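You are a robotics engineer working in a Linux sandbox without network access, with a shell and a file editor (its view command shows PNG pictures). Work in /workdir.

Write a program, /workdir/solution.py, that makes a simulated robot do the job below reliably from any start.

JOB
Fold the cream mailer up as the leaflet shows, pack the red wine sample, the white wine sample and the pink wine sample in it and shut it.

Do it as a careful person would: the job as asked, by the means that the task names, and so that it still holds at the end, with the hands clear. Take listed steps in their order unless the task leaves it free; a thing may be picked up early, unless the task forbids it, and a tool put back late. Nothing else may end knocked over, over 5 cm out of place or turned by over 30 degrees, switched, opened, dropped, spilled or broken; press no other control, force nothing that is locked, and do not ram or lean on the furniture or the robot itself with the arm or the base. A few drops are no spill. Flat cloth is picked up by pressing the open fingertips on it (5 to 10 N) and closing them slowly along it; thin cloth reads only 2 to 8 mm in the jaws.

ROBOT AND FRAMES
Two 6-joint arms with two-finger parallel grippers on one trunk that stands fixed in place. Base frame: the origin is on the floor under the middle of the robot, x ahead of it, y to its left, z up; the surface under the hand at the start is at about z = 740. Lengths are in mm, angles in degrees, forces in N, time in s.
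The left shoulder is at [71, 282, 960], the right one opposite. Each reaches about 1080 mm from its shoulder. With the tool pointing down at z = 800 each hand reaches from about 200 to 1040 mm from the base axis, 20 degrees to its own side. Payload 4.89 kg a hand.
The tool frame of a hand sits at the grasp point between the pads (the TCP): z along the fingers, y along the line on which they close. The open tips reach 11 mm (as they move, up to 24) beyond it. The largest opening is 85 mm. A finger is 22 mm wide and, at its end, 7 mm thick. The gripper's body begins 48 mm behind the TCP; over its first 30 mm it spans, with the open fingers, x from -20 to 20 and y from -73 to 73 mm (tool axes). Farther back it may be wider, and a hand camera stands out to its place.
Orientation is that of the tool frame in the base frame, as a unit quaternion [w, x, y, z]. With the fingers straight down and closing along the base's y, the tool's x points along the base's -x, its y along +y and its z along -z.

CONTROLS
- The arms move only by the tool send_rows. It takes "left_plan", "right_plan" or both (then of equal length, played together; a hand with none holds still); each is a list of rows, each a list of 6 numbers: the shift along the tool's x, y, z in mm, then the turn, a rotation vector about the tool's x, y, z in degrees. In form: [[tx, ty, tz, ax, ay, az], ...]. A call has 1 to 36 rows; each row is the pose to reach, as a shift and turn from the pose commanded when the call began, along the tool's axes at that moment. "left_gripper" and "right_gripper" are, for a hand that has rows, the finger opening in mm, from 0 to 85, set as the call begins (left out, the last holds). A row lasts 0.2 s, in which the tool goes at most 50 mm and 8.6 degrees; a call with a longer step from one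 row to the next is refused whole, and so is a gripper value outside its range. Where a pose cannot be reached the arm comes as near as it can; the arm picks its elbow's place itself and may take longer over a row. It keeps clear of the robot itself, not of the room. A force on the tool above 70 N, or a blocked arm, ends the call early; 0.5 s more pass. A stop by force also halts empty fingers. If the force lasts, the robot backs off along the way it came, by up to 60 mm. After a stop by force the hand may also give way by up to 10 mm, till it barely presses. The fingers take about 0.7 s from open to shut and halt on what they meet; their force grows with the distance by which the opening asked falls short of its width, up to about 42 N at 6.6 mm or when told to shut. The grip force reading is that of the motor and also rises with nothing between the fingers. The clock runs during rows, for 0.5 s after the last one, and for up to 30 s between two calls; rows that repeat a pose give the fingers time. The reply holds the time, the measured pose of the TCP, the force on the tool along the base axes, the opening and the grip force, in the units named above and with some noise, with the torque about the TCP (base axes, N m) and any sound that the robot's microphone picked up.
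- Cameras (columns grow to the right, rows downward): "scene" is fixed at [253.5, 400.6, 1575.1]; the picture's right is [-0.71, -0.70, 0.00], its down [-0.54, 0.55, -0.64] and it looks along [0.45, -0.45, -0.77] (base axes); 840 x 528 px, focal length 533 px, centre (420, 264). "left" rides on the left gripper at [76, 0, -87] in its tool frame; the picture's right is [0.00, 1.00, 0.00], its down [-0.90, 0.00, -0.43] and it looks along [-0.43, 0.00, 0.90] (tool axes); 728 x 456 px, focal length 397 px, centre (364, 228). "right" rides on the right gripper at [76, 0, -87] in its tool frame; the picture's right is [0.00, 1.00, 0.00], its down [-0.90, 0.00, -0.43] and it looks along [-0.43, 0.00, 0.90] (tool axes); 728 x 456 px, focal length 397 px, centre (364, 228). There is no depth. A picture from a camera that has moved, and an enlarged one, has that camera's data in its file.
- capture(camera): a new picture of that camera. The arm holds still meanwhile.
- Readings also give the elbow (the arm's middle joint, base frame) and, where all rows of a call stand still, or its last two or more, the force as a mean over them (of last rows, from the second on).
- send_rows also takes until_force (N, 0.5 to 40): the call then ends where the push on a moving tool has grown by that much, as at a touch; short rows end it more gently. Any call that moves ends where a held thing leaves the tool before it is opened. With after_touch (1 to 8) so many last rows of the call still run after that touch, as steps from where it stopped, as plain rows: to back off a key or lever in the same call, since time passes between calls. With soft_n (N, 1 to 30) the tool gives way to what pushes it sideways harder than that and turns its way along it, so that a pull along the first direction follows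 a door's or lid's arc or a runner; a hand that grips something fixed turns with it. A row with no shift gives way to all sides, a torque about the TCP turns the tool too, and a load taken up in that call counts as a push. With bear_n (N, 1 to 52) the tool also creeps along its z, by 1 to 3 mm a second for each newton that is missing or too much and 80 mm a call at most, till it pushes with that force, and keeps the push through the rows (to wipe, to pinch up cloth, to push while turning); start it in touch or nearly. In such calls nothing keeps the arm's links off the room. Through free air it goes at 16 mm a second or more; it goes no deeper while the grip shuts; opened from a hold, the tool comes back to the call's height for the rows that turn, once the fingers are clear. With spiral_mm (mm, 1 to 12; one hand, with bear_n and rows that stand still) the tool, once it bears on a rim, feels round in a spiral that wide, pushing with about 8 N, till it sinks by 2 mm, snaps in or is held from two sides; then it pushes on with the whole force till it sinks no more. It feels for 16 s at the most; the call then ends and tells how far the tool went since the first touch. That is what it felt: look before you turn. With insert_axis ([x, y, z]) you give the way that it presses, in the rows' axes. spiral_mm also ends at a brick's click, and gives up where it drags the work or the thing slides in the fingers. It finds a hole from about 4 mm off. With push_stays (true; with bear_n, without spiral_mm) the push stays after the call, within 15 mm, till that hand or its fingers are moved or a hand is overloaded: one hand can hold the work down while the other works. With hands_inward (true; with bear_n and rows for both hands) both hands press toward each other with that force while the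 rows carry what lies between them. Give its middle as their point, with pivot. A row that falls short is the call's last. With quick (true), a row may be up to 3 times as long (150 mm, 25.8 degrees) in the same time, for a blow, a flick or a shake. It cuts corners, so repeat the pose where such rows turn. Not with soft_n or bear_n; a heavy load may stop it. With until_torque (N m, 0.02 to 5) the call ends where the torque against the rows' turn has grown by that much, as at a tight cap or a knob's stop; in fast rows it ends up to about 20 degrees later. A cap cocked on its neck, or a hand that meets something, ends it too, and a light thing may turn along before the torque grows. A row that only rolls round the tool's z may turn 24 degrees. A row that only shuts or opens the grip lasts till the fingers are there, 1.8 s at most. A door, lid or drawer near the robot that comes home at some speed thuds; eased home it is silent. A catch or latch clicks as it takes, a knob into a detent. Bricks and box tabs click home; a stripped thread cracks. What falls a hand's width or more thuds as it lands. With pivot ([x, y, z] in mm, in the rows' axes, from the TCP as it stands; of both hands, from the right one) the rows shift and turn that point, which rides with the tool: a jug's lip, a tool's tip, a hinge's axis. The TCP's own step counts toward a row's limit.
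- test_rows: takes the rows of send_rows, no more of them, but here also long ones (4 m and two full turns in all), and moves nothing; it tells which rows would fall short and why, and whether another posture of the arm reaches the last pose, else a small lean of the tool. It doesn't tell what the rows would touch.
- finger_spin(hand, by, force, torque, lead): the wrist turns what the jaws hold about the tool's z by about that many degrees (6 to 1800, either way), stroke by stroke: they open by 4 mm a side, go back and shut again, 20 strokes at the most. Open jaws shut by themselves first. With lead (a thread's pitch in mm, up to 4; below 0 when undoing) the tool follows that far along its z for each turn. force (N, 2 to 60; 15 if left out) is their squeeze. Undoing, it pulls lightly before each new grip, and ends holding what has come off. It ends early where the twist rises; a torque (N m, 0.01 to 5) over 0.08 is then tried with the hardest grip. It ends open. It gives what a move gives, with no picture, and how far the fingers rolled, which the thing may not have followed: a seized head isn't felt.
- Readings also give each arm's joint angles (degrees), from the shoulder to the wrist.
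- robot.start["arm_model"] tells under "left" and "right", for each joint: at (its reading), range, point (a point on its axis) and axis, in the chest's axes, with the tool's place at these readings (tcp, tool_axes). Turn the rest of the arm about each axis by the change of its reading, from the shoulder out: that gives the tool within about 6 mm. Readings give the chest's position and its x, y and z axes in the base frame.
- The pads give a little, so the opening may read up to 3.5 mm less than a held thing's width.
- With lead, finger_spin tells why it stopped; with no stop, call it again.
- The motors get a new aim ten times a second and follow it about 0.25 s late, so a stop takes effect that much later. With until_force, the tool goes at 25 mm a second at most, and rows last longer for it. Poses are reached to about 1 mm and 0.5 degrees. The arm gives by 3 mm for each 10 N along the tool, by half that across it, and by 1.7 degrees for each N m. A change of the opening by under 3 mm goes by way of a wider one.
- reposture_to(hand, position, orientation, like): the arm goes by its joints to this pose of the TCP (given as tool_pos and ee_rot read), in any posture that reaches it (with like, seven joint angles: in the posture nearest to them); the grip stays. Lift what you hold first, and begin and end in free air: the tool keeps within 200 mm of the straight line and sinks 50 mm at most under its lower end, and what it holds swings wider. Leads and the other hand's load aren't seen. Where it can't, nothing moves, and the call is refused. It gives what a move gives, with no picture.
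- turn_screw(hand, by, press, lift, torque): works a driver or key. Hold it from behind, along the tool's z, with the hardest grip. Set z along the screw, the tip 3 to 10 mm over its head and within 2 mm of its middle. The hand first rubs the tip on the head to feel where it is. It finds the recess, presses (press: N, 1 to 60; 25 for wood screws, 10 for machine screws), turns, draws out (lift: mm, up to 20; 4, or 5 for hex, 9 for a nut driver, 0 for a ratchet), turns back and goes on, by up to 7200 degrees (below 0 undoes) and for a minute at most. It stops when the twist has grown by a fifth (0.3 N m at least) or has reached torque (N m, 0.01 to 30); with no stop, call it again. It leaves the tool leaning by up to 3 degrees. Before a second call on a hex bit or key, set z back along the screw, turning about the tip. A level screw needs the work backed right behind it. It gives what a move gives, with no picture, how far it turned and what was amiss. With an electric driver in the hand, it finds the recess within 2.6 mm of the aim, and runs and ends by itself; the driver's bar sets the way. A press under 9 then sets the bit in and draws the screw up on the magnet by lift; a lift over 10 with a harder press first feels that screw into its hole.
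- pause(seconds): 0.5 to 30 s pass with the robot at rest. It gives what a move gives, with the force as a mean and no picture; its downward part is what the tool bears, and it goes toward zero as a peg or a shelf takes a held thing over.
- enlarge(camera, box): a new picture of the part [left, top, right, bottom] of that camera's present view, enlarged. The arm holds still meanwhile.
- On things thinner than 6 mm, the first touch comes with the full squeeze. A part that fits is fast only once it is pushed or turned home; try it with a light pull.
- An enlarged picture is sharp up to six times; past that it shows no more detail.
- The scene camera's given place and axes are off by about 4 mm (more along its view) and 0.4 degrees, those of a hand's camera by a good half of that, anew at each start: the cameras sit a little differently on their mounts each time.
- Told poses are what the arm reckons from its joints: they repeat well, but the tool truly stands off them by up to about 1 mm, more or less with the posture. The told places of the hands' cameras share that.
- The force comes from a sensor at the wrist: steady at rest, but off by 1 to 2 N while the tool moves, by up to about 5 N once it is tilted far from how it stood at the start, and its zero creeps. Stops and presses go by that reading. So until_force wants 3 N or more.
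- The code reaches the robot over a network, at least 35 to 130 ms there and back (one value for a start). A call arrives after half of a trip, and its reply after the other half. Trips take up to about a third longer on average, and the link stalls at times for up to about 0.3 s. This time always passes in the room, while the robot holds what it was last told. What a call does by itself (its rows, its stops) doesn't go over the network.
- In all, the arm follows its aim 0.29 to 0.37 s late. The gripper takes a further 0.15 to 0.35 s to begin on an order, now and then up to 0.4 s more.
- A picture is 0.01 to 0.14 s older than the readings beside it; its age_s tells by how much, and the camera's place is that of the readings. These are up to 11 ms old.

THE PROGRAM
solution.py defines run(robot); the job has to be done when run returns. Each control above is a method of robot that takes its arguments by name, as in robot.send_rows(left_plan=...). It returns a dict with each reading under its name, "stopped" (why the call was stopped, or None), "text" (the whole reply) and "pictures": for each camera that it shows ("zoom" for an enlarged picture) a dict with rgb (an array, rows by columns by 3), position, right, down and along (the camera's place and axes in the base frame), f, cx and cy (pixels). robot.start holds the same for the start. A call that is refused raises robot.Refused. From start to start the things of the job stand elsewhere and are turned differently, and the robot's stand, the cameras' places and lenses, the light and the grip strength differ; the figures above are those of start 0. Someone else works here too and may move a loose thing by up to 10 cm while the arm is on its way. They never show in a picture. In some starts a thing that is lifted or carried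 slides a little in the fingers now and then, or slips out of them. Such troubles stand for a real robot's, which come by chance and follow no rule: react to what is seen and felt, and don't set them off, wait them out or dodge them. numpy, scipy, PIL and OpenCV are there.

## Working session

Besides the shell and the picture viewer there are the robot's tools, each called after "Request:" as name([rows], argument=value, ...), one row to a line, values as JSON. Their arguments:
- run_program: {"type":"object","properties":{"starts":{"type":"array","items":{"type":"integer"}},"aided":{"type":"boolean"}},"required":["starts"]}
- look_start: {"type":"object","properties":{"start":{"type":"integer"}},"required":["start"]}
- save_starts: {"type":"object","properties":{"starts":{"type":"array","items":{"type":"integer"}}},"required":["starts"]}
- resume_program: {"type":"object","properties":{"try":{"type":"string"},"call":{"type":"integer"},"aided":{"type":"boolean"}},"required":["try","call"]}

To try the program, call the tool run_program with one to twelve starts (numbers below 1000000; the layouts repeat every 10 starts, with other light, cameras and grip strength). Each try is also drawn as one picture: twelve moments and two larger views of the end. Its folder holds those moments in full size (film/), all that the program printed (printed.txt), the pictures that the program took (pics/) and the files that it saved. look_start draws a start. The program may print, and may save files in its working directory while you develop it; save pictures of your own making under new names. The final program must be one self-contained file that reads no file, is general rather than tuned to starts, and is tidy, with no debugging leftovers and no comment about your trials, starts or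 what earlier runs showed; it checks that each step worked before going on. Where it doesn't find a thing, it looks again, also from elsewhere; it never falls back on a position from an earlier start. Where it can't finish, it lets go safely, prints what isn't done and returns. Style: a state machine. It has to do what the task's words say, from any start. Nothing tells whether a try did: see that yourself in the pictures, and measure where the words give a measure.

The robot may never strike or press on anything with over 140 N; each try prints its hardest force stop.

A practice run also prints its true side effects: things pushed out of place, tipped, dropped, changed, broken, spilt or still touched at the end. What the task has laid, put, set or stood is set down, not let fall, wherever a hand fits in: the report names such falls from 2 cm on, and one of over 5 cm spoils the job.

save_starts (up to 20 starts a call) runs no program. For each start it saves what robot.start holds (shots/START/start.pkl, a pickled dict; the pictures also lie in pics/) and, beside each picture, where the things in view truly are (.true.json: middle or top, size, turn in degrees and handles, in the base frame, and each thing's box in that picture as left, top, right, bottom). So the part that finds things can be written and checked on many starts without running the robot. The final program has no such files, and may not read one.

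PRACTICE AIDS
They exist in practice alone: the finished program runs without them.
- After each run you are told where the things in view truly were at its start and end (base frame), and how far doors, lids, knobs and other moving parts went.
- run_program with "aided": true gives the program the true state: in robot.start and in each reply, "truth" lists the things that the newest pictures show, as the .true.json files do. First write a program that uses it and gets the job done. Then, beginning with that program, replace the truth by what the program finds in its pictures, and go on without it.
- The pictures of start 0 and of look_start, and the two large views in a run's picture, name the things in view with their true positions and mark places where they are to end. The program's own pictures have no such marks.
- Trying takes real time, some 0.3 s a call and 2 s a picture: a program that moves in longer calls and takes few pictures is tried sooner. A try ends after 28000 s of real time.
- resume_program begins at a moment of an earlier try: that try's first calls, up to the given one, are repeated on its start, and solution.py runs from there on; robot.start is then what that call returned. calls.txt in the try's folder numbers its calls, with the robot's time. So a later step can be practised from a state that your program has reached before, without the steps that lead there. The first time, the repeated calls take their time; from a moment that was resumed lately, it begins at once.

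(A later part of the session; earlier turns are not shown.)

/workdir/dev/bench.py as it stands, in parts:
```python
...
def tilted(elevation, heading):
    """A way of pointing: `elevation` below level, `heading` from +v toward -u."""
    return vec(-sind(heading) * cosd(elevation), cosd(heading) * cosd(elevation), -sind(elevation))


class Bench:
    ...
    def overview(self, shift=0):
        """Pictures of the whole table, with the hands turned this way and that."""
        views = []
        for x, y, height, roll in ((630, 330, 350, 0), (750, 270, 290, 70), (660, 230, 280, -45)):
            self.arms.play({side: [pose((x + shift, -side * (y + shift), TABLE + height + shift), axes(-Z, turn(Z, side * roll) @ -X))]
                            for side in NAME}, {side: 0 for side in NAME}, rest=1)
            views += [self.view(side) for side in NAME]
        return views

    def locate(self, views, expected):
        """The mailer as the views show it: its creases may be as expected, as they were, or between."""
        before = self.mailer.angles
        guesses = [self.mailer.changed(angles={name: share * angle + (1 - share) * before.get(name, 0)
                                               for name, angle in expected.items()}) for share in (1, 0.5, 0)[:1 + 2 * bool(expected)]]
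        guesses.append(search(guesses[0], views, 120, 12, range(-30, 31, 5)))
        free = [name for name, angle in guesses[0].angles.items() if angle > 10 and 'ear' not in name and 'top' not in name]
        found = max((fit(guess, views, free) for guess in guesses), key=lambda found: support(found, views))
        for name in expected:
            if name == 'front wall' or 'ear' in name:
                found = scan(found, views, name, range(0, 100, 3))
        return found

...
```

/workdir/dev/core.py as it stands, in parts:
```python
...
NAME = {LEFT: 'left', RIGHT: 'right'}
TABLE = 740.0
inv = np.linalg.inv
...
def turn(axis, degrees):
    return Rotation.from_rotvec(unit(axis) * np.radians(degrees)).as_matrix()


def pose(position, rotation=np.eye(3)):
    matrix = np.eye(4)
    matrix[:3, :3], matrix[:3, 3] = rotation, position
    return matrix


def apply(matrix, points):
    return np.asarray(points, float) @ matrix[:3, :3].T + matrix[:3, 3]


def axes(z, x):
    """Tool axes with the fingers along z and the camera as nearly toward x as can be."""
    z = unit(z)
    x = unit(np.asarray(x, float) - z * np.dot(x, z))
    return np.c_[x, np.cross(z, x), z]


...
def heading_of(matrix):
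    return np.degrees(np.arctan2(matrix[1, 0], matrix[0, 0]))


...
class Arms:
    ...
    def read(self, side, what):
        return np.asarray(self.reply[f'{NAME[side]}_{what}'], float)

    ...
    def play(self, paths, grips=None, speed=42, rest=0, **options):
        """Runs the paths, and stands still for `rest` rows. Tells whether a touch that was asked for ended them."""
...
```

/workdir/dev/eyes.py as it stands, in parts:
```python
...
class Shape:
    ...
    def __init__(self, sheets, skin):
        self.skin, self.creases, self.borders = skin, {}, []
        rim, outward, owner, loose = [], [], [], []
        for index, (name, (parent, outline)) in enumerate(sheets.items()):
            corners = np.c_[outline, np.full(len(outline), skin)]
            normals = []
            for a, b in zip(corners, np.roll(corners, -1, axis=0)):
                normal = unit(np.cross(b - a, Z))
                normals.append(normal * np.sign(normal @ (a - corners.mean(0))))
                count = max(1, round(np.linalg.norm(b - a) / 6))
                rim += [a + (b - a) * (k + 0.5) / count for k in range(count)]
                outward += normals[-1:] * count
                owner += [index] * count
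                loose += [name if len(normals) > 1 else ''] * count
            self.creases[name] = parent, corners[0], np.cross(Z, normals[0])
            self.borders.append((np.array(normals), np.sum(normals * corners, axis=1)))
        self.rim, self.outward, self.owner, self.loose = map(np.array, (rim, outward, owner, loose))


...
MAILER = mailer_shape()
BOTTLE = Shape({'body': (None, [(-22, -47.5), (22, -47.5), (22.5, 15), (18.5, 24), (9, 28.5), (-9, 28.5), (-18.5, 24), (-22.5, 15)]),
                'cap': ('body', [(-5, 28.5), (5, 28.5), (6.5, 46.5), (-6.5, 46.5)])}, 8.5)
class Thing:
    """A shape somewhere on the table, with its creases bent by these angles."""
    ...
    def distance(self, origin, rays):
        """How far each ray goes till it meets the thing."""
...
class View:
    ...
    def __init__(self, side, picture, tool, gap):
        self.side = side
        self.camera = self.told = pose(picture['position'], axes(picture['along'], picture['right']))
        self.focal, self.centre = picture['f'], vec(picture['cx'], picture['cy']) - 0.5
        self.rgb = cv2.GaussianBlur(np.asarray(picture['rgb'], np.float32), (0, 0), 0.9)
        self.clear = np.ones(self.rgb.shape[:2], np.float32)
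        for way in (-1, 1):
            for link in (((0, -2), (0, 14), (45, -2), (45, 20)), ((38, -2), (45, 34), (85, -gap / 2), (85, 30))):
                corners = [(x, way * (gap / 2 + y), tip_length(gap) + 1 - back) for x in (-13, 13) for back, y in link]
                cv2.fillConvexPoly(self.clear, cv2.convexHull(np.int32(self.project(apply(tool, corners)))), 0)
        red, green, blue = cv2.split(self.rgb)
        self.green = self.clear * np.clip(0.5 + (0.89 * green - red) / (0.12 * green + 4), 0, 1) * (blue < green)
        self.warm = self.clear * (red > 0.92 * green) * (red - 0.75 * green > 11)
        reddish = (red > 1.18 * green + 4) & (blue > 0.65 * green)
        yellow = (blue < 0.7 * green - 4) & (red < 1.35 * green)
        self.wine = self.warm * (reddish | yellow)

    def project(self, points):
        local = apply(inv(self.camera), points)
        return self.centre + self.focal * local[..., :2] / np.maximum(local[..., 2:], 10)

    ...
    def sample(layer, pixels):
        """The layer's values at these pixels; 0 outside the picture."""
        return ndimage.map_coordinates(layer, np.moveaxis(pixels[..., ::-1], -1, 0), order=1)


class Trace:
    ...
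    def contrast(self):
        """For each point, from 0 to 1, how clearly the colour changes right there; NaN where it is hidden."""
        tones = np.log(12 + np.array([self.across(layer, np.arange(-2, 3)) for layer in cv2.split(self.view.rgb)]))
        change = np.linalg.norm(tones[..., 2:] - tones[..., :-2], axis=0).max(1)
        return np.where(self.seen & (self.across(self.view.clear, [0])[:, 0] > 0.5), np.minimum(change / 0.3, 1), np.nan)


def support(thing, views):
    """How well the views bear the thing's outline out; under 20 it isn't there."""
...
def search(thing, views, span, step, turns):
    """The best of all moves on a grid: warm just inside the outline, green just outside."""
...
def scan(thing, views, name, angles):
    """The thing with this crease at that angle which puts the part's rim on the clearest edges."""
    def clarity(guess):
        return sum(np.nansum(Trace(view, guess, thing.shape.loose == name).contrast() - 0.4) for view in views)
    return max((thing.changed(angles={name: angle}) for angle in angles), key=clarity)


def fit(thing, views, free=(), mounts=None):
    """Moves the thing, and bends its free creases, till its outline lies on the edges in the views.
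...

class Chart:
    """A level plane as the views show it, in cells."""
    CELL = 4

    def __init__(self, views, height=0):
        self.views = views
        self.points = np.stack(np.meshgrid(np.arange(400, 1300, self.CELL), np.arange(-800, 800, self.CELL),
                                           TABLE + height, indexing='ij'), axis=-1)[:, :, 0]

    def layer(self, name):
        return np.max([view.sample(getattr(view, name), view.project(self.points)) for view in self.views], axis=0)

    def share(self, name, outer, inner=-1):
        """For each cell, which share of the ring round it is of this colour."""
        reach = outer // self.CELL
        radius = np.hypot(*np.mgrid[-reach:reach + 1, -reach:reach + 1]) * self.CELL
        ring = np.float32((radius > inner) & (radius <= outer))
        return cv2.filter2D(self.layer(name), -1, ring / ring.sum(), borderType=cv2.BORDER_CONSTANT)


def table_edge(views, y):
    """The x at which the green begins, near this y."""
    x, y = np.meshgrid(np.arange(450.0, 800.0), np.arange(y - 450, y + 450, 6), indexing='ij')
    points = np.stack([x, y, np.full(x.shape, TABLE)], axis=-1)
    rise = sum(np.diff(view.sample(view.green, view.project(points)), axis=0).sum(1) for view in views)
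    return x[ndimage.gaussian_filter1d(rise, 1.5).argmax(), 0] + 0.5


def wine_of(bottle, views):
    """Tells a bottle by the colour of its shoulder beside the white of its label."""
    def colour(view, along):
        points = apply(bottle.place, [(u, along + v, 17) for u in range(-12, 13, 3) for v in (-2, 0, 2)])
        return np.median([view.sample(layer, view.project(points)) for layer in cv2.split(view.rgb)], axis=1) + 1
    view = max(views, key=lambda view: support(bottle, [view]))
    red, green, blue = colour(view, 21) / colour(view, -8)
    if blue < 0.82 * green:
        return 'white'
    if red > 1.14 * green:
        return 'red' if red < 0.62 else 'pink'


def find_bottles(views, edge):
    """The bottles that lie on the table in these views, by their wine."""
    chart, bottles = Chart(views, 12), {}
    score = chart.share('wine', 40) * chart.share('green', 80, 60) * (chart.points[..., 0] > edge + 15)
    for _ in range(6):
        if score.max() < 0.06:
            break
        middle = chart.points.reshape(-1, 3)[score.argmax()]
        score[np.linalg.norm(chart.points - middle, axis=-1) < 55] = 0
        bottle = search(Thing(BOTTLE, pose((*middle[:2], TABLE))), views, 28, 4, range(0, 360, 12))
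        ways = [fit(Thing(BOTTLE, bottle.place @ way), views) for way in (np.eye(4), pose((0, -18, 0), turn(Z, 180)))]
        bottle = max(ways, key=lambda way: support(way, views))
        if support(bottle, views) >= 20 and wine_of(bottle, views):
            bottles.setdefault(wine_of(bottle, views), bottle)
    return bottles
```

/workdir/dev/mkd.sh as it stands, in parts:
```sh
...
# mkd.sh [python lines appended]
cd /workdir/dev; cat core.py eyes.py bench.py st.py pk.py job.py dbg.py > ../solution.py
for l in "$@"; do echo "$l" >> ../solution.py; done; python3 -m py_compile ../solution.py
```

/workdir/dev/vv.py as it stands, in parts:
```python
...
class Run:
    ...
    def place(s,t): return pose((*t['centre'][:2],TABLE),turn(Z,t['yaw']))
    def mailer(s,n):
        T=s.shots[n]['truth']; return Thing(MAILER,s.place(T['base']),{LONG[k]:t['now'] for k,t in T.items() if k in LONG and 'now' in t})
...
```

```bash
cd /workdir/dev; python3 - <<'E'
s=open('eyes.py').read()
s=s.replace("""        rim, outward, owner, loose = [], [], [], []
""","""        rim, outward, owner, moved_by = [], [], [], []
""")
s=s.replace("""                loose += [name if len(normals) > 1 else ''] * count
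""","""                moved_by += [(name if len(normals) > 1 else '', parent or '')] * count
""")
s=s.replace("self.owner, self.loose = map(np.array, (rim, outward, owner, loose))","self.owner, self.moved_by = map(np.array, (rim, outward, owner, moved_by))")
s=s.replace("thing.shape.loose == name).contrast()","(thing.shape.moved_by == name).any(1)).contrast()")
s=s.replace("""        reddish = (red > 1.18 * green + 4) & (blue > 0.65 * green)
        yellow = (blue < 0.7 * green - 4) & (red < 1.35 * green)
""","""        reddish = (red > 1.27 * green + 4) & (blue > 0.72 * green)
        yellow = (blue < 0.62 * green - 4) & (red < 1.27 * green)
""")
a=s.index("class Chart:"); b=s.index("def table_edge")
s=s[:a]+'''class Chart:
    """A level plane as the views show it, in cells; the whole table, unless a place and a size are given."""

    def __init__(self, views, height=0, place=pose((850, 0, TABLE)), size=(450, 800), cell=4):
        self.views, self.cell = views, cell
        self.points = apply(place, np.mgrid[-size[0]:size[0]:cell, -size[1]:size[1]:cell, height:height + 1][..., 0].transpose(1, 2, 0))

    def layer(self, name):
        return np.max([view.sample(getattr(view, name), view.project(self.points)) for view in self.views], axis=0)

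    def share(self, name, outer, inner=-1):
        """For each cell, which share of the ring round it is of this colour."""
        reach = outer // self.cell
        radius = np.hypot(*np.mgrid[-reach:reach + 1, -reach:reach + 1]) * self.cell
        ring = np.float32((radius > inner) & (radius <= outer))
        return cv2.filter2D(self.layer(name), -1, ring / ring.sum(), borderType=cv2.BORDER_CONSTANT)


'''+s[b:]
a=s.index("def wine_of")
s=s[:a]+'''def wine_of(bottle, views):
    """Tells a bottle by its colour beside the white of its label."""
    def colour(view, spots):
        pixels = view.project(apply(bottle.place, [(u, v, 16) for u, v in spots]))
        return np.median([view.sample(layer, pixels) for layer in cv2.split(view.rgb)], axis=1) + 1
    shoulder = [(u, v) for u in range(-12, 13, 3) for v in (17, 20, 23)] + [(u, v) for u in (-20, 20) for v in range(-42, 15, 4)]
    label = [(u, v) for u in range(-12, 13, 3) for v in range(-36, 8, 4)]
    view = max(views, key=lambda view: view.sample(view.wine, view.project(apply(bottle.place, [(*p, 16) for p in shoulder]))).sum())
    red, green, blue = colour(view, shoulder)
    if blue < 0.7 * green:
        return 'white'
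    if red > 1.2 * green:
        return 'red' if red > 2.5 * green or red < 0.58 * colour(view, label)[0] else 'pink'


def find_bottles(views, edge):
    """The bottles that lie on the table in these views, by their wine."""
    chart, bottles = Chart(views, 12), {}
    score = chart.share('wine', 40) * (chart.share('green', 80, 60) + 0.1) * (chart.points[..., 0] > edge + 15)
    for _ in range(6):
        if score.max() < 0.03:
            break
        middle = chart.points.reshape(-1, 3)[score.argmax()]
        score[np.linalg.norm(chart.points - middle, axis=-1) < 55] = 0
        bottle = search(Thing(BOTTLE, pose((*middle[:2], TABLE))), views, 36, 4, range(0, 360, 12))
        ways = [fit(Thing(BOTTLE, bottle.place @ way), views) for way in (np.eye(4), pose((0, -18, 0), turn(Z, 180)))]
        bottle = max(ways, key=lambda way: support(way, views))
        if support(bottle, views) >= 16 and wine_of(bottle, views):
            bottles.setdefault(wine_of(bottle, views), bottle)
    return bottles


def bottle_face(across, along, margin=0):
    return (abs(across) < 22.5 + margin) & (along > -47.5 - margin) & (along < 26 + margin - np.maximum(abs(across) - 12, 0))


def bottles_in(mailer, views):
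    """The bottles that lie in the open box, by their wine: each shows as a frame of its colour round a label."""
    chart, bottles = Chart(views, 19, mailer.place, (94, 57), 1), {}
    wine, looks = 0, 1e-3
    for view in views:
        ways = chart.points - view.camera[:3, 3]
        free = mailer.distance(view.camera[:3, 3], ways.reshape(-1, 3)).reshape(ways.shape[:2]) > 1
        wine, looks = wine + free * view.sample(view.wine, view.project(chart.points)), looks + free
    wine, stencils = np.float32(wine / looks), {}
    for angle in range(0, 360, 4):
        across, along = np.tensordot(turn(Z, -angle)[:2, :2], np.mgrid[-54:55, -54:55], 1)
        label = (abs(across) < 18) & (abs(along + 14) < 27)
        frame = bottle_face(across, along) & ~label
        stencils[angle] = frame / frame.sum() - 0.6 * label / label.sum()
    for _ in range(3):
        scores = {angle: cv2.filter2D(wine, -1, stencil, borderType=cv2.BORDER_CONSTANT) for angle, stencil in stencils.items()}
        angle = max(scores, key=lambda angle: scores[angle].max())
        if scores[angle].max() < 0.25:
            break
        bottle = Thing(BOTTLE, pose(chart.points.reshape(-1, 3)[scores[angle].argmax()] - 16 * Z, turn(Z, angle) @ mailer.place[:3, :3]))
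        wine[bottle_face(*apply(inv(bottle.place), chart.points).transpose(2, 0, 1)[:2], 5)] = 0
        if wine_of(bottle, views):
            bottles.setdefault(wine_of(bottle, views), bottle)
    return bottles
'''
open('eyes.py','w').write(s)
s=open('bench.py').read()
s=s.replace("""            if name == 'front wall' or 'ear' in name:
                found = scan(found, views, name, range(0, 100, 3))
""","""            if name == 'front wall' or 'ear' in name:
                found = scan(found, views, name, range(0, 100 if 'ear' in name else 80, 3))
""")
s=s.replace("""        for x, y, height, roll in ((630, 330, 350, 0), (750, 270, 290, 70), (660, 230, 280, -45)):
            self.arms.play({side: [pose((x + shift, -side * (y + shift), TABLE + height + shift), axes(-Z, turn(Z, side * roll) @ -X))]
                            for side in NAME}, {side: 0 for side in NAME}, rest=1)
""","""        for x, y, elevation, roll in ((680, 360, 78, 30), (680, 200, 66, -30), (750, 200, 90, -60)):
            facing = axes(tilted(elevation, -90), -X)
            self.arms.play({side: [pose((x - shift, -side * (y + shift), TABLE + 360), turn(Z, side * roll) @ facing)]
                            for side in NAME}, {side: 0 for side in NAME}, rest=1)
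""")
open('bench.py','w').write(s)
E
cat > eb.py <<'E'
from vv import *
from multiprocessing import Pool
def err(b,t): return f"{b.place[:2,3]-t['centre'][:2]}{(heading_of(b.place)-t['yaw']+180)%360-180:.0f}"
def one(a):
    run,kind,ns=a; R=Run(run); V=[R.view(n) for n in ns]; T=R.shots[ns[-1]]['truth']; t0=time.time()
    if kind=='box':
        l=[l for l in R.log if l['views']==ns][0]; m=Thing(MAILER,R.place(T['base']),l['found'][1]) if '029' in run else Thing(MAILER,*l['found']); B=bottles_in(m,V)
        want=[w for w in('red','white','pink') if w in T and T[w]['centre'][2]>750]
    else:
        B=find_bottles(V,R.edge); want=[w for w in('red','white','pink') if w in T and T[w]['centre'][2]<750 and (len(ns)>1 or np.linalg.norm(R.shots[ns[0]]['tool'][:2,3]-T[w]['centre'][:2])<80)]
    return f"{run[:3]}/{run[9:]} {kind} {ns[0]} {time.time()-t0:.1f}s "+' '.join(f"{w}{err(b,T[w])}"+(f" s{support(b,V)}" if kind!='box' else '') for w,b in B.items())+''.join(f' MISS {w}' for w in want if w not in B)+''.join(f' EXTRA {w}' for w in B if w not in want)
if __name__=='__main__':
    J=[]
    for r in sys.argv[2:]:
        R=Run(r); S=R.shots
        J+=[(r,'box',l['views']) for l in R.log if len(l['views'])==2 and l['found'][1].get('right wall top')]
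        J+=[(r,'pick',[n]) for n in S if S[n]['who'] in('pick','sight')]
        ov=[n for n in S if S[n]['who']=='overview']; J+=[(r,'ov',ov[i:i+6]) for i in range(0,len(ov),6)]
    print(*Pool(2).map(one,[j for j in J if j[1] in sys.argv[1]]),sep='\n')
E
export OMP_NUM_THREADS=1 OPENBLAS_NUM_THREADS=1; python3 eb.py box,pick,ov 029_start3 029_start0 029_start5 029_start9 | paste - - | cut -c1-230
```

```text
029/3 box 164 0.2s 	029/3 box 185 0.2s 
029/3 box 196 0.2s 	029/3 box 212 0.2s 
029/3 box 224 0.2s 	029/3 box 249 0.4s white[1. 5.]3
029/3 box 274 0.5s pink[2. 1.]0 white[1. 5.]3	029/3 pick 13 0.8s pink[-0.8  1.4]-0 s41
029/3 pick 15 0.7s pink[-0.7  1.5]-0 s37	029/3 pick 172 1.0s white[ 0.9 -0.2]-0 s40
029/3 pick 174 0.9s white[-1.   2.8]-0 s20	029/3 pick 191 1.1s red[ 1.7 -2.4]-0 s31
029/3 pick 193 0.9s red[-0.8  2.7]-0 s19	029/3 pick 202 1.0s pink[-0.4  0.3]0 s41
029/3 pick 204 0.7s pink[-0.4  0.3]0 s37	029/3 pick 230 0.8s white[0.  0.1]0 s41
029/3 pick 232 0.7s white[-1.7  3.3]0 s20	029/3 pick 255 0.7s pink[0. 1.]-0 s41
029/3 pick 257 0.6s pink[-0.1  1. ]-0 s37	029/3 ov 2 2.9s pink[-1.9  0.8]-1 s62 white[ 2.2 -1.5]0 s41 red[0.7 0.1]-1 s40
029/3 ov 215 2.6s white[ 1.4 -0.5]0 s66 pink[-0.3  0.5]-0 s73 red[1.4 0.1]-0 s58	029/0 box 177 0.2s 
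029/0 box 183 0.3s 	029/0 pick 24 1.4s pink[-0.3 -0.2]-0 s39
029/0 pick 26 1.1s pink[-0.7 -0.8]-1 s39	029/0 ov 2 2.8s white[ 1.6 -2.5]0 s55 pink[-0.5  4. ]1 s44 red[1.1 0.3]-0 s101
029/0 ov 13 3.1s white[-0.3 -1.4]1 s99 pink[0.6 0.5]-0 s59 red[-0.3 -1.6]-0 s126	029/0 ov 29 2.5s white[-0.9 -1.4]1 s84 pink[0.3 1.1]-0 s46 red[-0.4 -2.2]-1 s116
029/5 box 186 0.2s 	029/5 box 197 0.2s 
029/5 box 222 0.4s red[-1.  1.]-2	029/5 box 230 0.4s red[-2.  0.]0
029/5 box 238 0.4s red[-2.  0.]0	029/5 box 268 0.5s red[-2.  0.]0
029/5 box 279 0.5s red[-2.  0.]0	029/5 box 291 0.5s red[-2.  0.]0
029/5 box 302 0.5s red[-2.  0.]0	029/5 box 327 0.7s white[-2. -2.]6 red[-2.  0.]0
029/5 pick 192 0.9s pink[ 1.4 -0.4]-0 s41	029/5 pick 194 0.6s pink[ 1.6 -0.5]1 s39
029/5 pick 203 0.9s red[0.1 0.8]-0 s29	029/5 pick 205 0.8s red[-0.6 -2.1]-0 s30
029/5 pick 256 1.2s white[-2.3 -0.3]-0 s31	029/5 pick 258 0.8s white[ 0.  -1.1]-0 s36
029/5 pick 274 1.0s white[-2.3 -0.1]0 s35	029/5 pick 276 0.7s  MISS white
029/5 pick 297 1.1s pink[ 1.5 -0.6]0 s41	029/5 pick 299 0.9s pink[ 1.5 -0.3]1 s39
029/5 pick 308 2.0s white[-2.3 -0.7]1 s35	029/5 pick 310 1.1s white[-3.2 -0.8]-0 s32
029/5 ov 2 4.4s pink[ 2.7 -1.8]0 s42 red[-3.7  1.3]-1 s28 white[-2.3  1.6]0 s34	029/5 ov 282 5.0s white[-1.  -0.8]0 s104 pink[ 2.4 -0. ]-0 s58
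029/9 box 200 0.4s 	029/9 box 207 0.4s 
029/9 box 232 0.6s white[-1.6 -2.9]2	029/9 box 240 0.7s white[-1.2  1.2]-2
029/9 box 248 0.7s white[-2.1  1.1]1	029/9 box 273 0.8s white[-2.2  1.1]2 red[-1.1 -0.8]2
029/9 box 280 0.7s white[-2.2  0.1]2 red[-2.1 -0.9]2	029/9 box 287 1.0s white[-2.2  0.1]2 red[-1.1 -0.8]2
029/9 pick 13 1.8s pink[-2.7 -0.1]0 s43	029/9 pick 15 1.1s pink[-1.9 -0.1]0 s41
029/9 pick 213 1.1s white[0.1 0.1]-0 s43	029/9 pick 215 1.2s white[-0.8 -0.5]-0 s39
029/9 pick 254 1.6s red[-1.   0.5]-0 s35	029/9 pick 256 0.8s red[-1.   0.5]0 s33
029/9 ov 2 3.9s pink[-1.9 -0.4]-0 s96 white[-1.7 -2.8]-0 s37 red[-2.2  1.1]0 s43	
```

```bash
cd /workdir/dev; wc -l core.py eyes.py bench.py st.py pk.py job.py dbg.py; cat core.py
```

```text
  174 core.py
  323 eyes.py
  109 bench.py
  259 st.py
  232 pk.py
  207 job.py
  108 dbg.py
 1412 total
import re
from collections import Counter

import cv2
import numpy as np
from scipy import ndimage
from scipy.optimize import least_squares
from scipy.spatial import KDTree
from scipy.spatial.transform import Rotation

X, Y, Z = np.eye(3)
LEFT, RIGHT = -1, 1
NAME = {LEFT: 'left', RIGHT: 'right'}
TABLE = 740.0
inv = np.linalg.inv


def vec(*a):
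    return np.array(a, float)


def unit(v):
    v = np.asarray(v, float)
    return v / np.linalg.norm(v)


def sind(a):
    return np.sin(np.radians(a))


def cosd(a):
    return np.cos(np.radians(a))


def turn(axis, degrees):
    return Rotation.from_rotvec(unit(axis) * np.radians(degrees)).as_matrix()


def pose(position, rotation=np.eye(3)):
    matrix = np.eye(4)
    matrix[:3, :3], matrix[:3, 3] = rotation, position
    return matrix


def apply(matrix, points):
    return np.asarray(points, float) @ matrix[:3, :3].T + matrix[:3, 3]


def axes(z, x):
    """Tool axes with the fingers along z and the camera as nearly toward x as can be."""
    z = unit(z)
    x = unit(np.asarray(x, float) - z * np.dot(x, z))
    return np.c_[x, np.cross(z, x), z]


def tip_length(gap):
    """How far the fingertips stand beyond the TCP at this opening."""
    return np.sqrt(57.5 ** 2 - (gap / 2 - 5.5) ** 2) - 33.0


def blend(a, b, share, tip=vec(0, 0, 20)):
    """A pose between a and b, such that the point `tip` keeps to a straight line."""
    step = Rotation.from_matrix(a[:3, :3].T @ b[:3, :3]).as_rotvec() * share
    rotation = a[:3, :3] @ Rotation.from_rotvec(step).as_matrix()
    return pose(apply(a, tip) * (1 - share) + apply(b, tip) * share - rotation @ tip, rotation)


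def apart(a, b):
    """Distance (mm) and angle (degrees) between two poses."""
    return (np.linalg.norm(a[:3, 3] - b[:3, 3]),
            np.degrees(Rotation.from_matrix(a[:3, :3].T @ b[:3, :3]).magnitude()))


def heading_of(matrix):
    return np.degrees(np.arctan2(matrix[1, 0], matrix[0, 0]))


class Setback(Exception):
    """A step did not come out as it should."""


def require(condition, trouble):
    if not condition:
        raise Setback(trouble)


# ---------------------------------------------------------------- the arms

class Arms:
    """Plays lists of tool poses (base frame) on one or both arms."""

    def __init__(self, robot):
        self.robot = robot
        self.reply = robot.start
        self.carrying = None
        self.pressing = set()
        self.aim = {side: self.measured(side) for side in NAME}

    def read(self, side, what):
        return np.asarray(self.reply[f'{NAME[side]}_{what}'], float)

    def gap(self, side):
        return min(float(self.read(side, 'finger_gap')), 85)

    def measured(self, side):
        w, x, y, z = self.read(side, 'ee_rot')
        return pose(self.read(side, 'tool_pos'), Rotation.from_quat([x, y, z, w]).as_matrix())

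    def steps(self, paths, speed):
        """Cuts the paths into rows of at most `speed` mm; waypoints are passed together."""
        now = {side: self.aim[side] for side in paths}
        rows = {side: [] for side in paths}
        for i in range(max(map(len, paths.values()))):
            goal = {side: path[min(i, len(path) - 1)] for side, path in paths.items()}
            gaps = np.array([apart(now[side], goal[side]) for side in paths])
            count = max(1, int(np.ceil((gaps / (speed, 8.0)).max() - 1e-6)))
            for side in paths:
                rows[side] += [blend(now[side], goal[side], (k + 1) / count) for k in range(count)]
            now = goal
        return rows

    def plan(self, side, poses):
        moves = [inv(self.aim[side]) @ p for p in poses]
        return {NAME[side] + '_plan': [np.r_[m[:3, 3], Rotation.from_matrix(m[:3, :3]).as_rotvec(degrees=True)].tolist()
                                       for m in moves]}

    def reaches(self, side, path):
        return 'every row is in reach' in self.robot.test_rows(**self.plan(side, path))['text']

    def send(self, **call):
        self.reply = self.robot.send_rows(**call)

    def play(self, paths, grips=None, speed=42, rest=0, **options):
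        """Runs the paths, and stands still for `rest` rows. Tells whether a touch that was asked for ended them."""
        rows = {side: r + r[-1:] * rest for side, r in self.steps(paths, speed).items()}
        while any(rows.values()):
            call = {NAME[side] + '_gripper': float(gap) for side, gap in (grips or {}).items()}
            for side in rows:
                call.update(self.plan(side, rows[side][:36]))
            self.send(**call, **options)
            grips, stop, text = None, self.reply['stopped'] or '', self.reply['text']
            meant = {side: rows.get(side, [self.aim[side]]) for side in NAME if side in rows or side not in self.pressing}
            for side in meant if stop else rows:
                exact = not stop and 'out of reach' not in text and 'bear_n' not in options
                self.aim[side] = meant[side][:36][-1] if exact else self.measured(side)
            if 'left the tool' in stop and not self.carrying:
                # Fingers that spring back from a press read as a lost hold: go on from there.
                row = int(re.search(r'in row (\d+)', text).group(1))
                rows = self.steps({side: r[min(row, len(r) - 1):] for side, r in meant.items()}, speed)
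            elif 'as was asked' in stop:
                return True
            else:
                require(not stop, f'a move was stopped: {stop}')
                require('out of reach' not in text, 'a pose was out of reach')
                rows = {side: r[36:] for side, r in rows.items()}
        return False

    def move(self, side, path, grip=None, **options):
        return self.play({side: path}, None if grip is None else {side: grip}, **options)

    def shifted(self, side, shift):
        return pose(shift) @ self.aim[side]

    def press(self, side, force):
        """Bears straight down with this force, and keeps it up till the hand is moved again."""
        down = (self.aim[side][:3, :3].T @ -Z).tolist()
        self.pressing.add(side)
        self.move(side, [self.aim[side]] * 8, bear_n=force, insert_axis=down, push_stays=True)

    def unpress(self, side, lift=20):
        """Lifts a pressing hand clear. Its commanded pose lay deeper than the measured one, so that is read anew."""
        self.pressing.discard(side)
        self.move(side, [self.shifted(side, lift * Z)], speed=10)
        self.aim[side] = self.measured(side)
```

```bash
cd /workdir/dev; cat eyes.py
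```

```text
# ---------------------------------------------------------------- what the things look like

HALF_WIDTH, HALF_LENGTH, WALL = 58.5, 103.2, 65.2   # creases of the mailer's floor; height of a wall
SKIN = 1.5                                          # half the card's thickness


class Shape:
    """Flat convex sheets, each given as {name: (parent, outline)}; its first edge is the crease to its parent."""

    def __init__(self, sheets, skin):
        self.skin, self.creases, self.borders = skin, {}, []
        rim, outward, owner, moved_by = [], [], [], []
        for index, (name, (parent, outline)) in enumerate(sheets.items()):
            corners = np.c_[outline, np.full(len(outline), skin)]
            normals = []
            for a, b in zip(corners, np.roll(corners, -1, axis=0)):
                normal = unit(np.cross(b - a, Z))
                normals.append(normal * np.sign(normal @ (a - corners.mean(0))))
                count = max(1, round(np.linalg.norm(b - a) / 6))
                rim += [a + (b - a) * (k + 0.5) / count for k in range(count)]
                outward += normals[-1:] * count
                owner += [index] * count
                moved_by += [(name if len(normals) > 1 else '', parent or '')] * count
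            self.creases[name] = parent, corners[0], np.cross(Z, normals[0])
            self.borders.append((np.array(normals), np.sum(normals * corners, axis=1)))
        self.rim, self.outward, self.owner, self.moved_by = map(np.array, (rim, outward, owner, moved_by))


def mailer_shape():
    """The flat blank: u across it, v from the front wall toward the lid."""
    def across(*half):
        return [(-half[0][0], half[0][1]), *half, *[(-u, v) for u, v in half[:0:-1]]]

    def strip(u0, v0, u1, v1):
        return [(u0, -v0), (u0, v0), (u1, v1), (u1, -v1)]
    sheets = {'floor': (None, across((HALF_LENGTH, -HALF_WIDTH), (HALF_LENGTH, HALF_WIDTH))),
              'front wall': ('floor', across((100, -HALF_WIDTH), (100, -123.7))),
              'back wall': ('floor', across((100, HALF_WIDTH), (100, 123.7))),
              'lid': ('back wall', across((93, 123.7), (93, 237))),
              'tuck flap': ('lid', across((88.5, 237), (88.5, 279), (82, 292), (69, 297.5)))}
    ear = [(100, 122), (100, 61.5), (151, 61.5), (155, 66), (155, 106), (130, 120)]
    wing = [(92, 231), (92, 126), (101, 127), (111, 131), (121, 138), (141, 161), (149, 174), (149, 211)]
    for side, name in NAME.items():
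        for part, parent, outline in (('front ear', 'front wall', np.multiply(ear, (1, -1))),
                                      ('back ear', 'back wall', ear),
                                      ('wing', 'lid', wing),
                                      ('outer wall', 'floor', strip(HALF_LENGTH, 60, 168.3, 60)),
                                      ('wall top', f'{name} outer wall', strip(168.3, 56.7, 175.1, 56.7)),
                                      ('inner wall', f'{name} wall top', strip(175.1, 56.4, 239, 53.5))):
            sheets[f'{name} {part}'] = parent, np.multiply(outline, (side, 1))
    return Shape(sheets, SKIN)


MAILER = mailer_shape()
BOTTLE = Shape({'body': (None, [(-22, -47.5), (22, -47.5), (22.5, 15), (18.5, 24), (9, 28.5), (-9, 28.5), (-18.5, 24), (-22.5, 15)]),
                'cap': ('body', [(-5, 28.5), (5, 28.5), (6.5, 46.5), (-6.5, 46.5)])}, 8.5)


class Thing:
    """A shape somewhere on the table, with its creases bent by these angles."""

    def __init__(self, shape, place, angles=()):
        self.shape, self.place, self.angles = shape, place, dict(angles)
        frames = {}
        for name, (parent, point, axis) in shape.creases.items():
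            frames[name] = frames[parent] if parent else place
            if self.angles.get(name):
                rotation = turn(axis, self.angles[name])
                frames[name] = frames[name] @ pose(point - rotation @ point, rotation)
        self.frames = np.array(list(frames.values()))

    def changed(self, move=(0, 0, 0), angles=()):
        """The thing after a move (x, y, turn) and with some other angles."""
        place = pose(self.place[:3, 3] + (move[0], move[1], 0), turn(Z, move[2]) @ self.place[:3, :3])
        return Thing(self.shape, place, {**self.angles, **dict(angles)})

    def rim(self, step=0):
        frames = self.frames[self.shape.owner]
        return np.einsum('nij,nj->ni', frames[:, :3, :3], self.shape.rim + step) + frames[:, :3, 3]

    def distance(self, origin, rays):
        """How far each ray goes till it meets the thing."""
        nearest = np.full(len(rays), np.inf)
        for frame, (normals, limits) in zip(self.frames, self.shape.borders):
            start, ways = apply(inv(frame), origin), rays @ frame[:3, :3]
            far = (self.shape.skin - start[2]) / np.where(abs(ways[:, 2]) < 1e-6, 1e-6, ways[:, 2])
            hit = (far > 0) & ((start + far[:, None] * ways) @ normals.T <= limits).all(1)
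            nearest[hit] = np.minimum(nearest, far)[hit]
        return nearest


# ---------------------------------------------------------------- finding them in pictures

class View:
    """A picture of a hand's camera. The table is green; card and bottles are warm; the hand's own fingers are left out."""

    def __init__(self, side, picture, tool, gap):
        self.side = side
        self.camera = self.told = pose(picture['position'], axes(picture['along'], picture['right']))
        self.focal, self.centre = picture['f'], vec(picture['cx'], picture['cy']) - 0.5
        self.rgb = cv2.GaussianBlur(np.asarray(picture['rgb'], np.float32), (0, 0), 0.9)
        self.clear = np.ones(self.rgb.shape[:2], np.float32)
        for way in (-1, 1):
            for link in (((0, -2), (0, 14), (45, -2), (45, 20)), ((38, -2), (45, 34), (85, -gap / 2), (85, 30))):
                corners = [(x, way * (gap / 2 + y), tip_length(gap) + 1 - back) for x in (-13, 13) for back, y in link]
                cv2.fillConvexPoly(self.clear, cv2.convexHull(np.int32(self.project(apply(tool, corners)))), 0)
        red, green, blue = cv2.split(self.rgb)
        self.green = self.clear * np.clip(0.5 + (0.89 * green - red) / (0.12 * green + 4), 0, 1) * (blue < green)
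        self.warm = self.clear * (red > 0.92 * green) * (red - 0.75 * green > 11)
        reddish = (red > 1.27 * green + 4) & (blue > 0.72 * green)
        yellow = (blue < 0.62 * green - 4) & (red < 1.27 * green)
        self.wine = self.warm * (reddish | yellow)

    def project(self, points):
        local = apply(inv(self.camera), points)
        return self.centre + self.focal * local[..., :2] / np.maximum(local[..., 2:], 10)

    def rays(self, pixels):
        ways = np.c_[pixels - self.centre, np.full(len(pixels), self.focal)] @ self.camera[:3, :3].T
        return ways / np.linalg.norm(ways, axis=1, keepdims=True)

    @staticmethod
    def sample(layer, pixels):
        """The layer's values at these pixels; 0 outside the picture."""
        return ndimage.map_coordinates(layer, np.moveaxis(pixels[..., ::-1], -1, 0), order=1)


class Trace:
    """Where a view should show the rim of a thing, or some points of it."""

    def __init__(self, view, thing, some=slice(None)):
        self.view, shape = view, thing.shape
        self.points = thing.rim()[some]
        pixels = view.project(self.points)
        towards = lambda step: view.project(thing.rim(step)[some]) - pixels
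        normals = towards(np.cross(Z, shape.outward))[:, ::-1] * (1, -1)
        normals *= (np.sign(np.sum(normals * towards(shape.outward), axis=1)) / (np.hypot(*normals.T) + 1e-9))[:, None]
        self.normals = normals
        self.pixels = pixels + normals * abs(np.sum(normals * towards(shape.skin * Z), axis=1))[:, None]
        eye = view.camera[:3, 3]
        self.depth = np.linalg.norm(self.points - eye, axis=1)
        framed = (abs(pixels - view.centre) < view.centre - 4).all(1)
        self.seen = framed & (thing.distance(eye, view.rays(pixels)) > self.depth - 4)
        self.outline = self.seen.copy()
        for step in (0.7, 5):
            self.outline[self.outline] = np.isinf(thing.distance(eye, view.rays((self.pixels + step * normals)[self.outline])))

    def across(self, layer, steps):
        return self.view.sample(layer, self.pixels[:, None] + np.asarray(steps)[:, None] * self.normals[:, None])

    def edges(self, reach):
        """Which points of the outline have a step from warm to green within reach, and how far out it lies."""
        steps = np.arange(-reach - 4, reach + 5)
        green, warm = self.across(self.view.green, steps), self.across(self.view.warm, steps)
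        rise = np.maximum(green[:, 3:-1] - green[:, 1:-3], 0)
        merit = rise[:, 2:-2] * warm[:, :-8] * green[:, 7:-1] / (1 + (steps[4:-4] / reach) ** 2)
        weights = np.take_along_axis(rise, merit.argmax(1)[:, None] + np.arange(5), axis=1)
        offsets = steps[4:-4][merit.argmax(1)] + weights @ np.arange(-2, 3) / (weights.sum(1) + 1e-6)
        return self.outline & (merit.max(1) > 0.15), offsets

    def contrast(self):
        """For each point, from 0 to 1, how clearly the colour changes right there; NaN where it is hidden."""
        tones = np.log(12 + np.array([self.across(layer, np.arange(-2, 3)) for layer in cv2.split(self.view.rgb)]))
        change = np.linalg.norm(tones[..., 2:] - tones[..., :-2], axis=0).max(1)
        return np.where(self.seen & (self.across(self.view.clear, [0])[:, 0] > 0.5), np.minimum(change / 0.3, 1), np.nan)


def support(thing, views):
    """How well the views bear the thing's outline out; under 20 it isn't there."""
    total = 0
    for view in views:
        trace = Trace(view, thing)
        found, offsets = trace.edges(8)
        close = found & (abs(offsets - 0.7) < 1.3 + 1.6 * view.focal / trace.depth)
        wrong = trace.outline & ~close & (found | (trace.across(view.green, [-6])[:, 0] > 0.5))
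        total += close.sum() - wrong.sum()
    return total


def search(thing, views, span, step, turns):
    """The best of all moves on a grid: warm just inside the outline, green just outside."""
    line = np.arange(-span, span + 1, step)
    shifts = np.stack(np.meshgrid(line, line, 0), axis=-1).reshape(-1, 1, 3)
    middle, score = thing.place[:3, 3], np.zeros((len(turns), len(shifts)))
    for k, angle in enumerate(turns):
        for view in views:
            trace = Trace(view, thing.changed((0, 0, angle)))
            chosen = np.flatnonzero(trace.outline)[::1 + step // 5]
            pixels, depth = trace.pixels[chosen], trace.depth[chosen, None]
            aside = trace.normals[chosen] * 0.7 * step * view.focal / depth
            inner, outer = (view.project(view.camera[:3, 3] + depth * view.rays(pixels + s * aside) + shifts) for s in (-1, 1))
            score[k] += (view.sample(view.warm, inner) * view.sample(view.green, outer) - 0.5 * view.sample(view.green, inner)).sum(1)
    k, best = np.unravel_index(score.argmax(), score.shape)
    return thing.changed((*shifts[best, 0, :2], turns[k]))


def scan(thing, views, name, angles):
    """The thing with this crease at that angle which puts the part's rim on the clearest edges."""
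    def clarity(guess):
        return sum(np.nansum(Trace(view, guess, (thing.shape.moved_by == name).any(1)).contrast() - 0.4) for view in views)
    return max((thing.changed(angles={name: angle}) for angle in angles), key=clarity)


def fit(thing, views, free=(), mounts=None):
    """Moves the thing, and bends its free creases, till its outline lies on the edges in the views.

    Its unknowns: x, y, turn, the pixels by which blur swells the outline, the creases and, with mounts (a dict
    in which they are noted), how each camera sits on its hand."""
    sides = list(NAME) if mounts is not None else []
    spread = np.r_[30, 30, 8, 1, [6] * len(free), [2.5, 2.5, 2.5, 0.25, 0.25, 0.25] * len(sides)]

    def varied(change):
        for side, c in zip(sides, change[4 + len(free):].reshape(-1, 6)):
            mounts[side] = pose(c[:3], Rotation.from_rotvec(c[3:], degrees=True).as_matrix())
            for view in views:
                if view.side == side:
                    view.camera = view.told @ mounts[side]
        return thing.changed(change, {name: thing.angles.get(name, 0) + c for name, c in zip(free, change[4:])})

    def misfit(change, marks):
        rim = varied(change).rim()
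        gaps = [np.sum((view.project(rim[found]) - goal) * normals, axis=1) for view, found, goal, normals in marks]
        return np.r_[np.concatenate(gaps) + change[3], 2 * change / spread]
    change = np.zeros(len(spread))
    for reach in (20, 12, 7, 4, 3):
        marks = []
        for view in views:
            trace = Trace(view, varied(change))
            found, offsets = trace.edges(reach)
            goal = view.project(trace.points) + offsets[:, None] * trace.normals
            marks.append((view, found, goal[found], trace.normals[found]))
        change = least_squares(misfit, change, args=(marks,), loss='cauchy', f_scale=reach / 3, x_scale=spread, max_nfev=6).x
    return varied(change)


class Chart:
    """A level plane as the views show it, in cells; the whole table, unless a place and a size are given."""

    def __init__(self, views, height=0, place=pose((850, 0, TABLE)), size=(450, 800), cell=4):
        self.views, self.cell = views, cell
        self.points = apply(place, np.mgrid[-size[0]:size[0]:cell, -size[1]:size[1]:cell, height:height + 1][..., 0].transpose(1, 2, 0))

    def layer(self, name):
        return np.max([view.sample(getattr(view, name), view.project(self.points)) for view in self.views], axis=0)

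    def share(self, name, outer, inner=-1):
        """For each cell, which share of the ring round it is of this colour."""
        reach = outer // self.cell
        radius = np.hypot(*np.mgrid[-reach:reach + 1, -reach:reach + 1]) * self.cell
        ring = np.float32((radius > inner) & (radius <= outer))
        return cv2.filter2D(self.layer(name), -1, ring / ring.sum(), borderType=cv2.BORDER_CONSTANT)


def table_edge(views, y):
    """The x at which the green begins, near this y."""
    x, y = np.meshgrid(np.arange(450.0, 800.0), np.arange(y - 450, y + 450, 6), indexing='ij')
    points = np.stack([x, y, np.full(x.shape, TABLE)], axis=-1)
    rise = sum(np.diff(view.sample(view.green, view.project(points)), axis=0).sum(1) for view in views)
    return x[ndimage.gaussian_filter1d(rise, 1.5).argmax(), 0] + 0.5


def wine_of(bottle, views):
    """Tells a bottle by its colour beside the white of its label."""
    def colour(view, spots):
        pixels = view.project(apply(bottle.place, [(u, v, 16) for u, v in spots]))
        return np.median([view.sample(layer, pixels) for layer in cv2.split(view.rgb)], axis=1) + 1
    shoulder = [(u, v) for u in range(-12, 13, 3) for v in (17, 20, 23)] + [(u, v) for u in (-20, 20) for v in range(-42, 15, 4)]
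    label = [(u, v) for u in range(-12, 13, 3) for v in range(-36, 8, 4)]
    view = max(views, key=lambda view: view.sample(view.wine, view.project(apply(bottle.place, [(*p, 16) for p in shoulder]))).sum())
    red, green, blue = colour(view, shoulder)
    if blue < 0.7 * green:
        return 'white'
    if red > 1.2 * green:
        return 'red' if red > 2.5 * green or red < 0.58 * colour(view, label)[0] else 'pink'


def find_bottles(views, edge):
    """The bottles that lie on the table in these views, by their wine."""
    chart, bottles = Chart(views, 12), {}
    score = chart.share('wine', 40) * (chart.share('green', 80, 60) + 0.1) * (chart.points[..., 0] > edge + 15)
    for _ in range(6):
        if score.max() < 0.03:
            break
        middle = chart.points.reshape(-1, 3)[score.argmax()]
        score[np.linalg.norm(chart.points - middle, axis=-1) < 55] = 0
        bottle = search(Thing(BOTTLE, pose((*middle[:2], TABLE))), views, 36, 4, range(0, 360, 12))
        ways = [fit(Thing(BOTTLE, bottle.place @ way), views) for way in (np.eye(4), pose((0, -18, 0), turn(Z, 180)))]
        bottle = max(ways, key=lambda way: support(way, views))
        if support(bottle, views) >= 16 and wine_of(bottle, views):
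            bottles.setdefault(wine_of(bottle, views), bottle)
    return bottles


def bottle_face(across, along, margin=0):
    return (abs(across) < 22.5 + margin) & (along > -47.5 - margin) & (along < 26 + margin - np.maximum(abs(across) - 12, 0))


def bottles_in(mailer, views):
    """The bottles that lie in the open box, by their wine: each shows as a frame of its colour round a label."""
    chart, bottles = Chart(views, 19, mailer.place, (94, 57), 1), {}
    wine, looks = 0, 1e-3
    for view in views:
        ways = chart.points - view.camera[:3, 3]
        free = mailer.distance(view.camera[:3, 3], ways.reshape(-1, 3)).reshape(ways.shape[:2]) > 1
        wine, looks = wine + free * view.sample(view.wine, view.project(chart.points)), looks + free
    wine, stencils = np.float32(wine / looks), {}
    for angle in range(0, 360, 4):
        across, along = np.tensordot(turn(Z, -angle)[:2, :2], np.mgrid[-54:55, -54:55], 1)
        label = (abs(across) < 18) & (abs(along + 14) < 27)
        frame = bottle_face(across, along) & ~label
        stencils[angle] = frame / frame.sum() - 0.6 * label / label.sum()
    for _ in range(3):
        scores = {angle: cv2.filter2D(wine, -1, stencil, borderType=cv2.BORDER_CONSTANT) for angle, stencil in stencils.items()}
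        angle = max(scores, key=lambda angle: scores[angle].max())
        if scores[angle].max() < 0.25:
            break
        bottle = Thing(BOTTLE, pose(chart.points.reshape(-1, 3)[scores[angle].argmax()] - 16 * Z, turn(Z, angle) @ mailer.place[:3, :3]))
        wine[bottle_face(*apply(inv(bottle.place), chart.points).transpose(2, 0, 1)[:2], 5)] = 0
        if wine_of(bottle, views):
            bottles.setdefault(wine_of(bottle, views), bottle)
    return bottles
```

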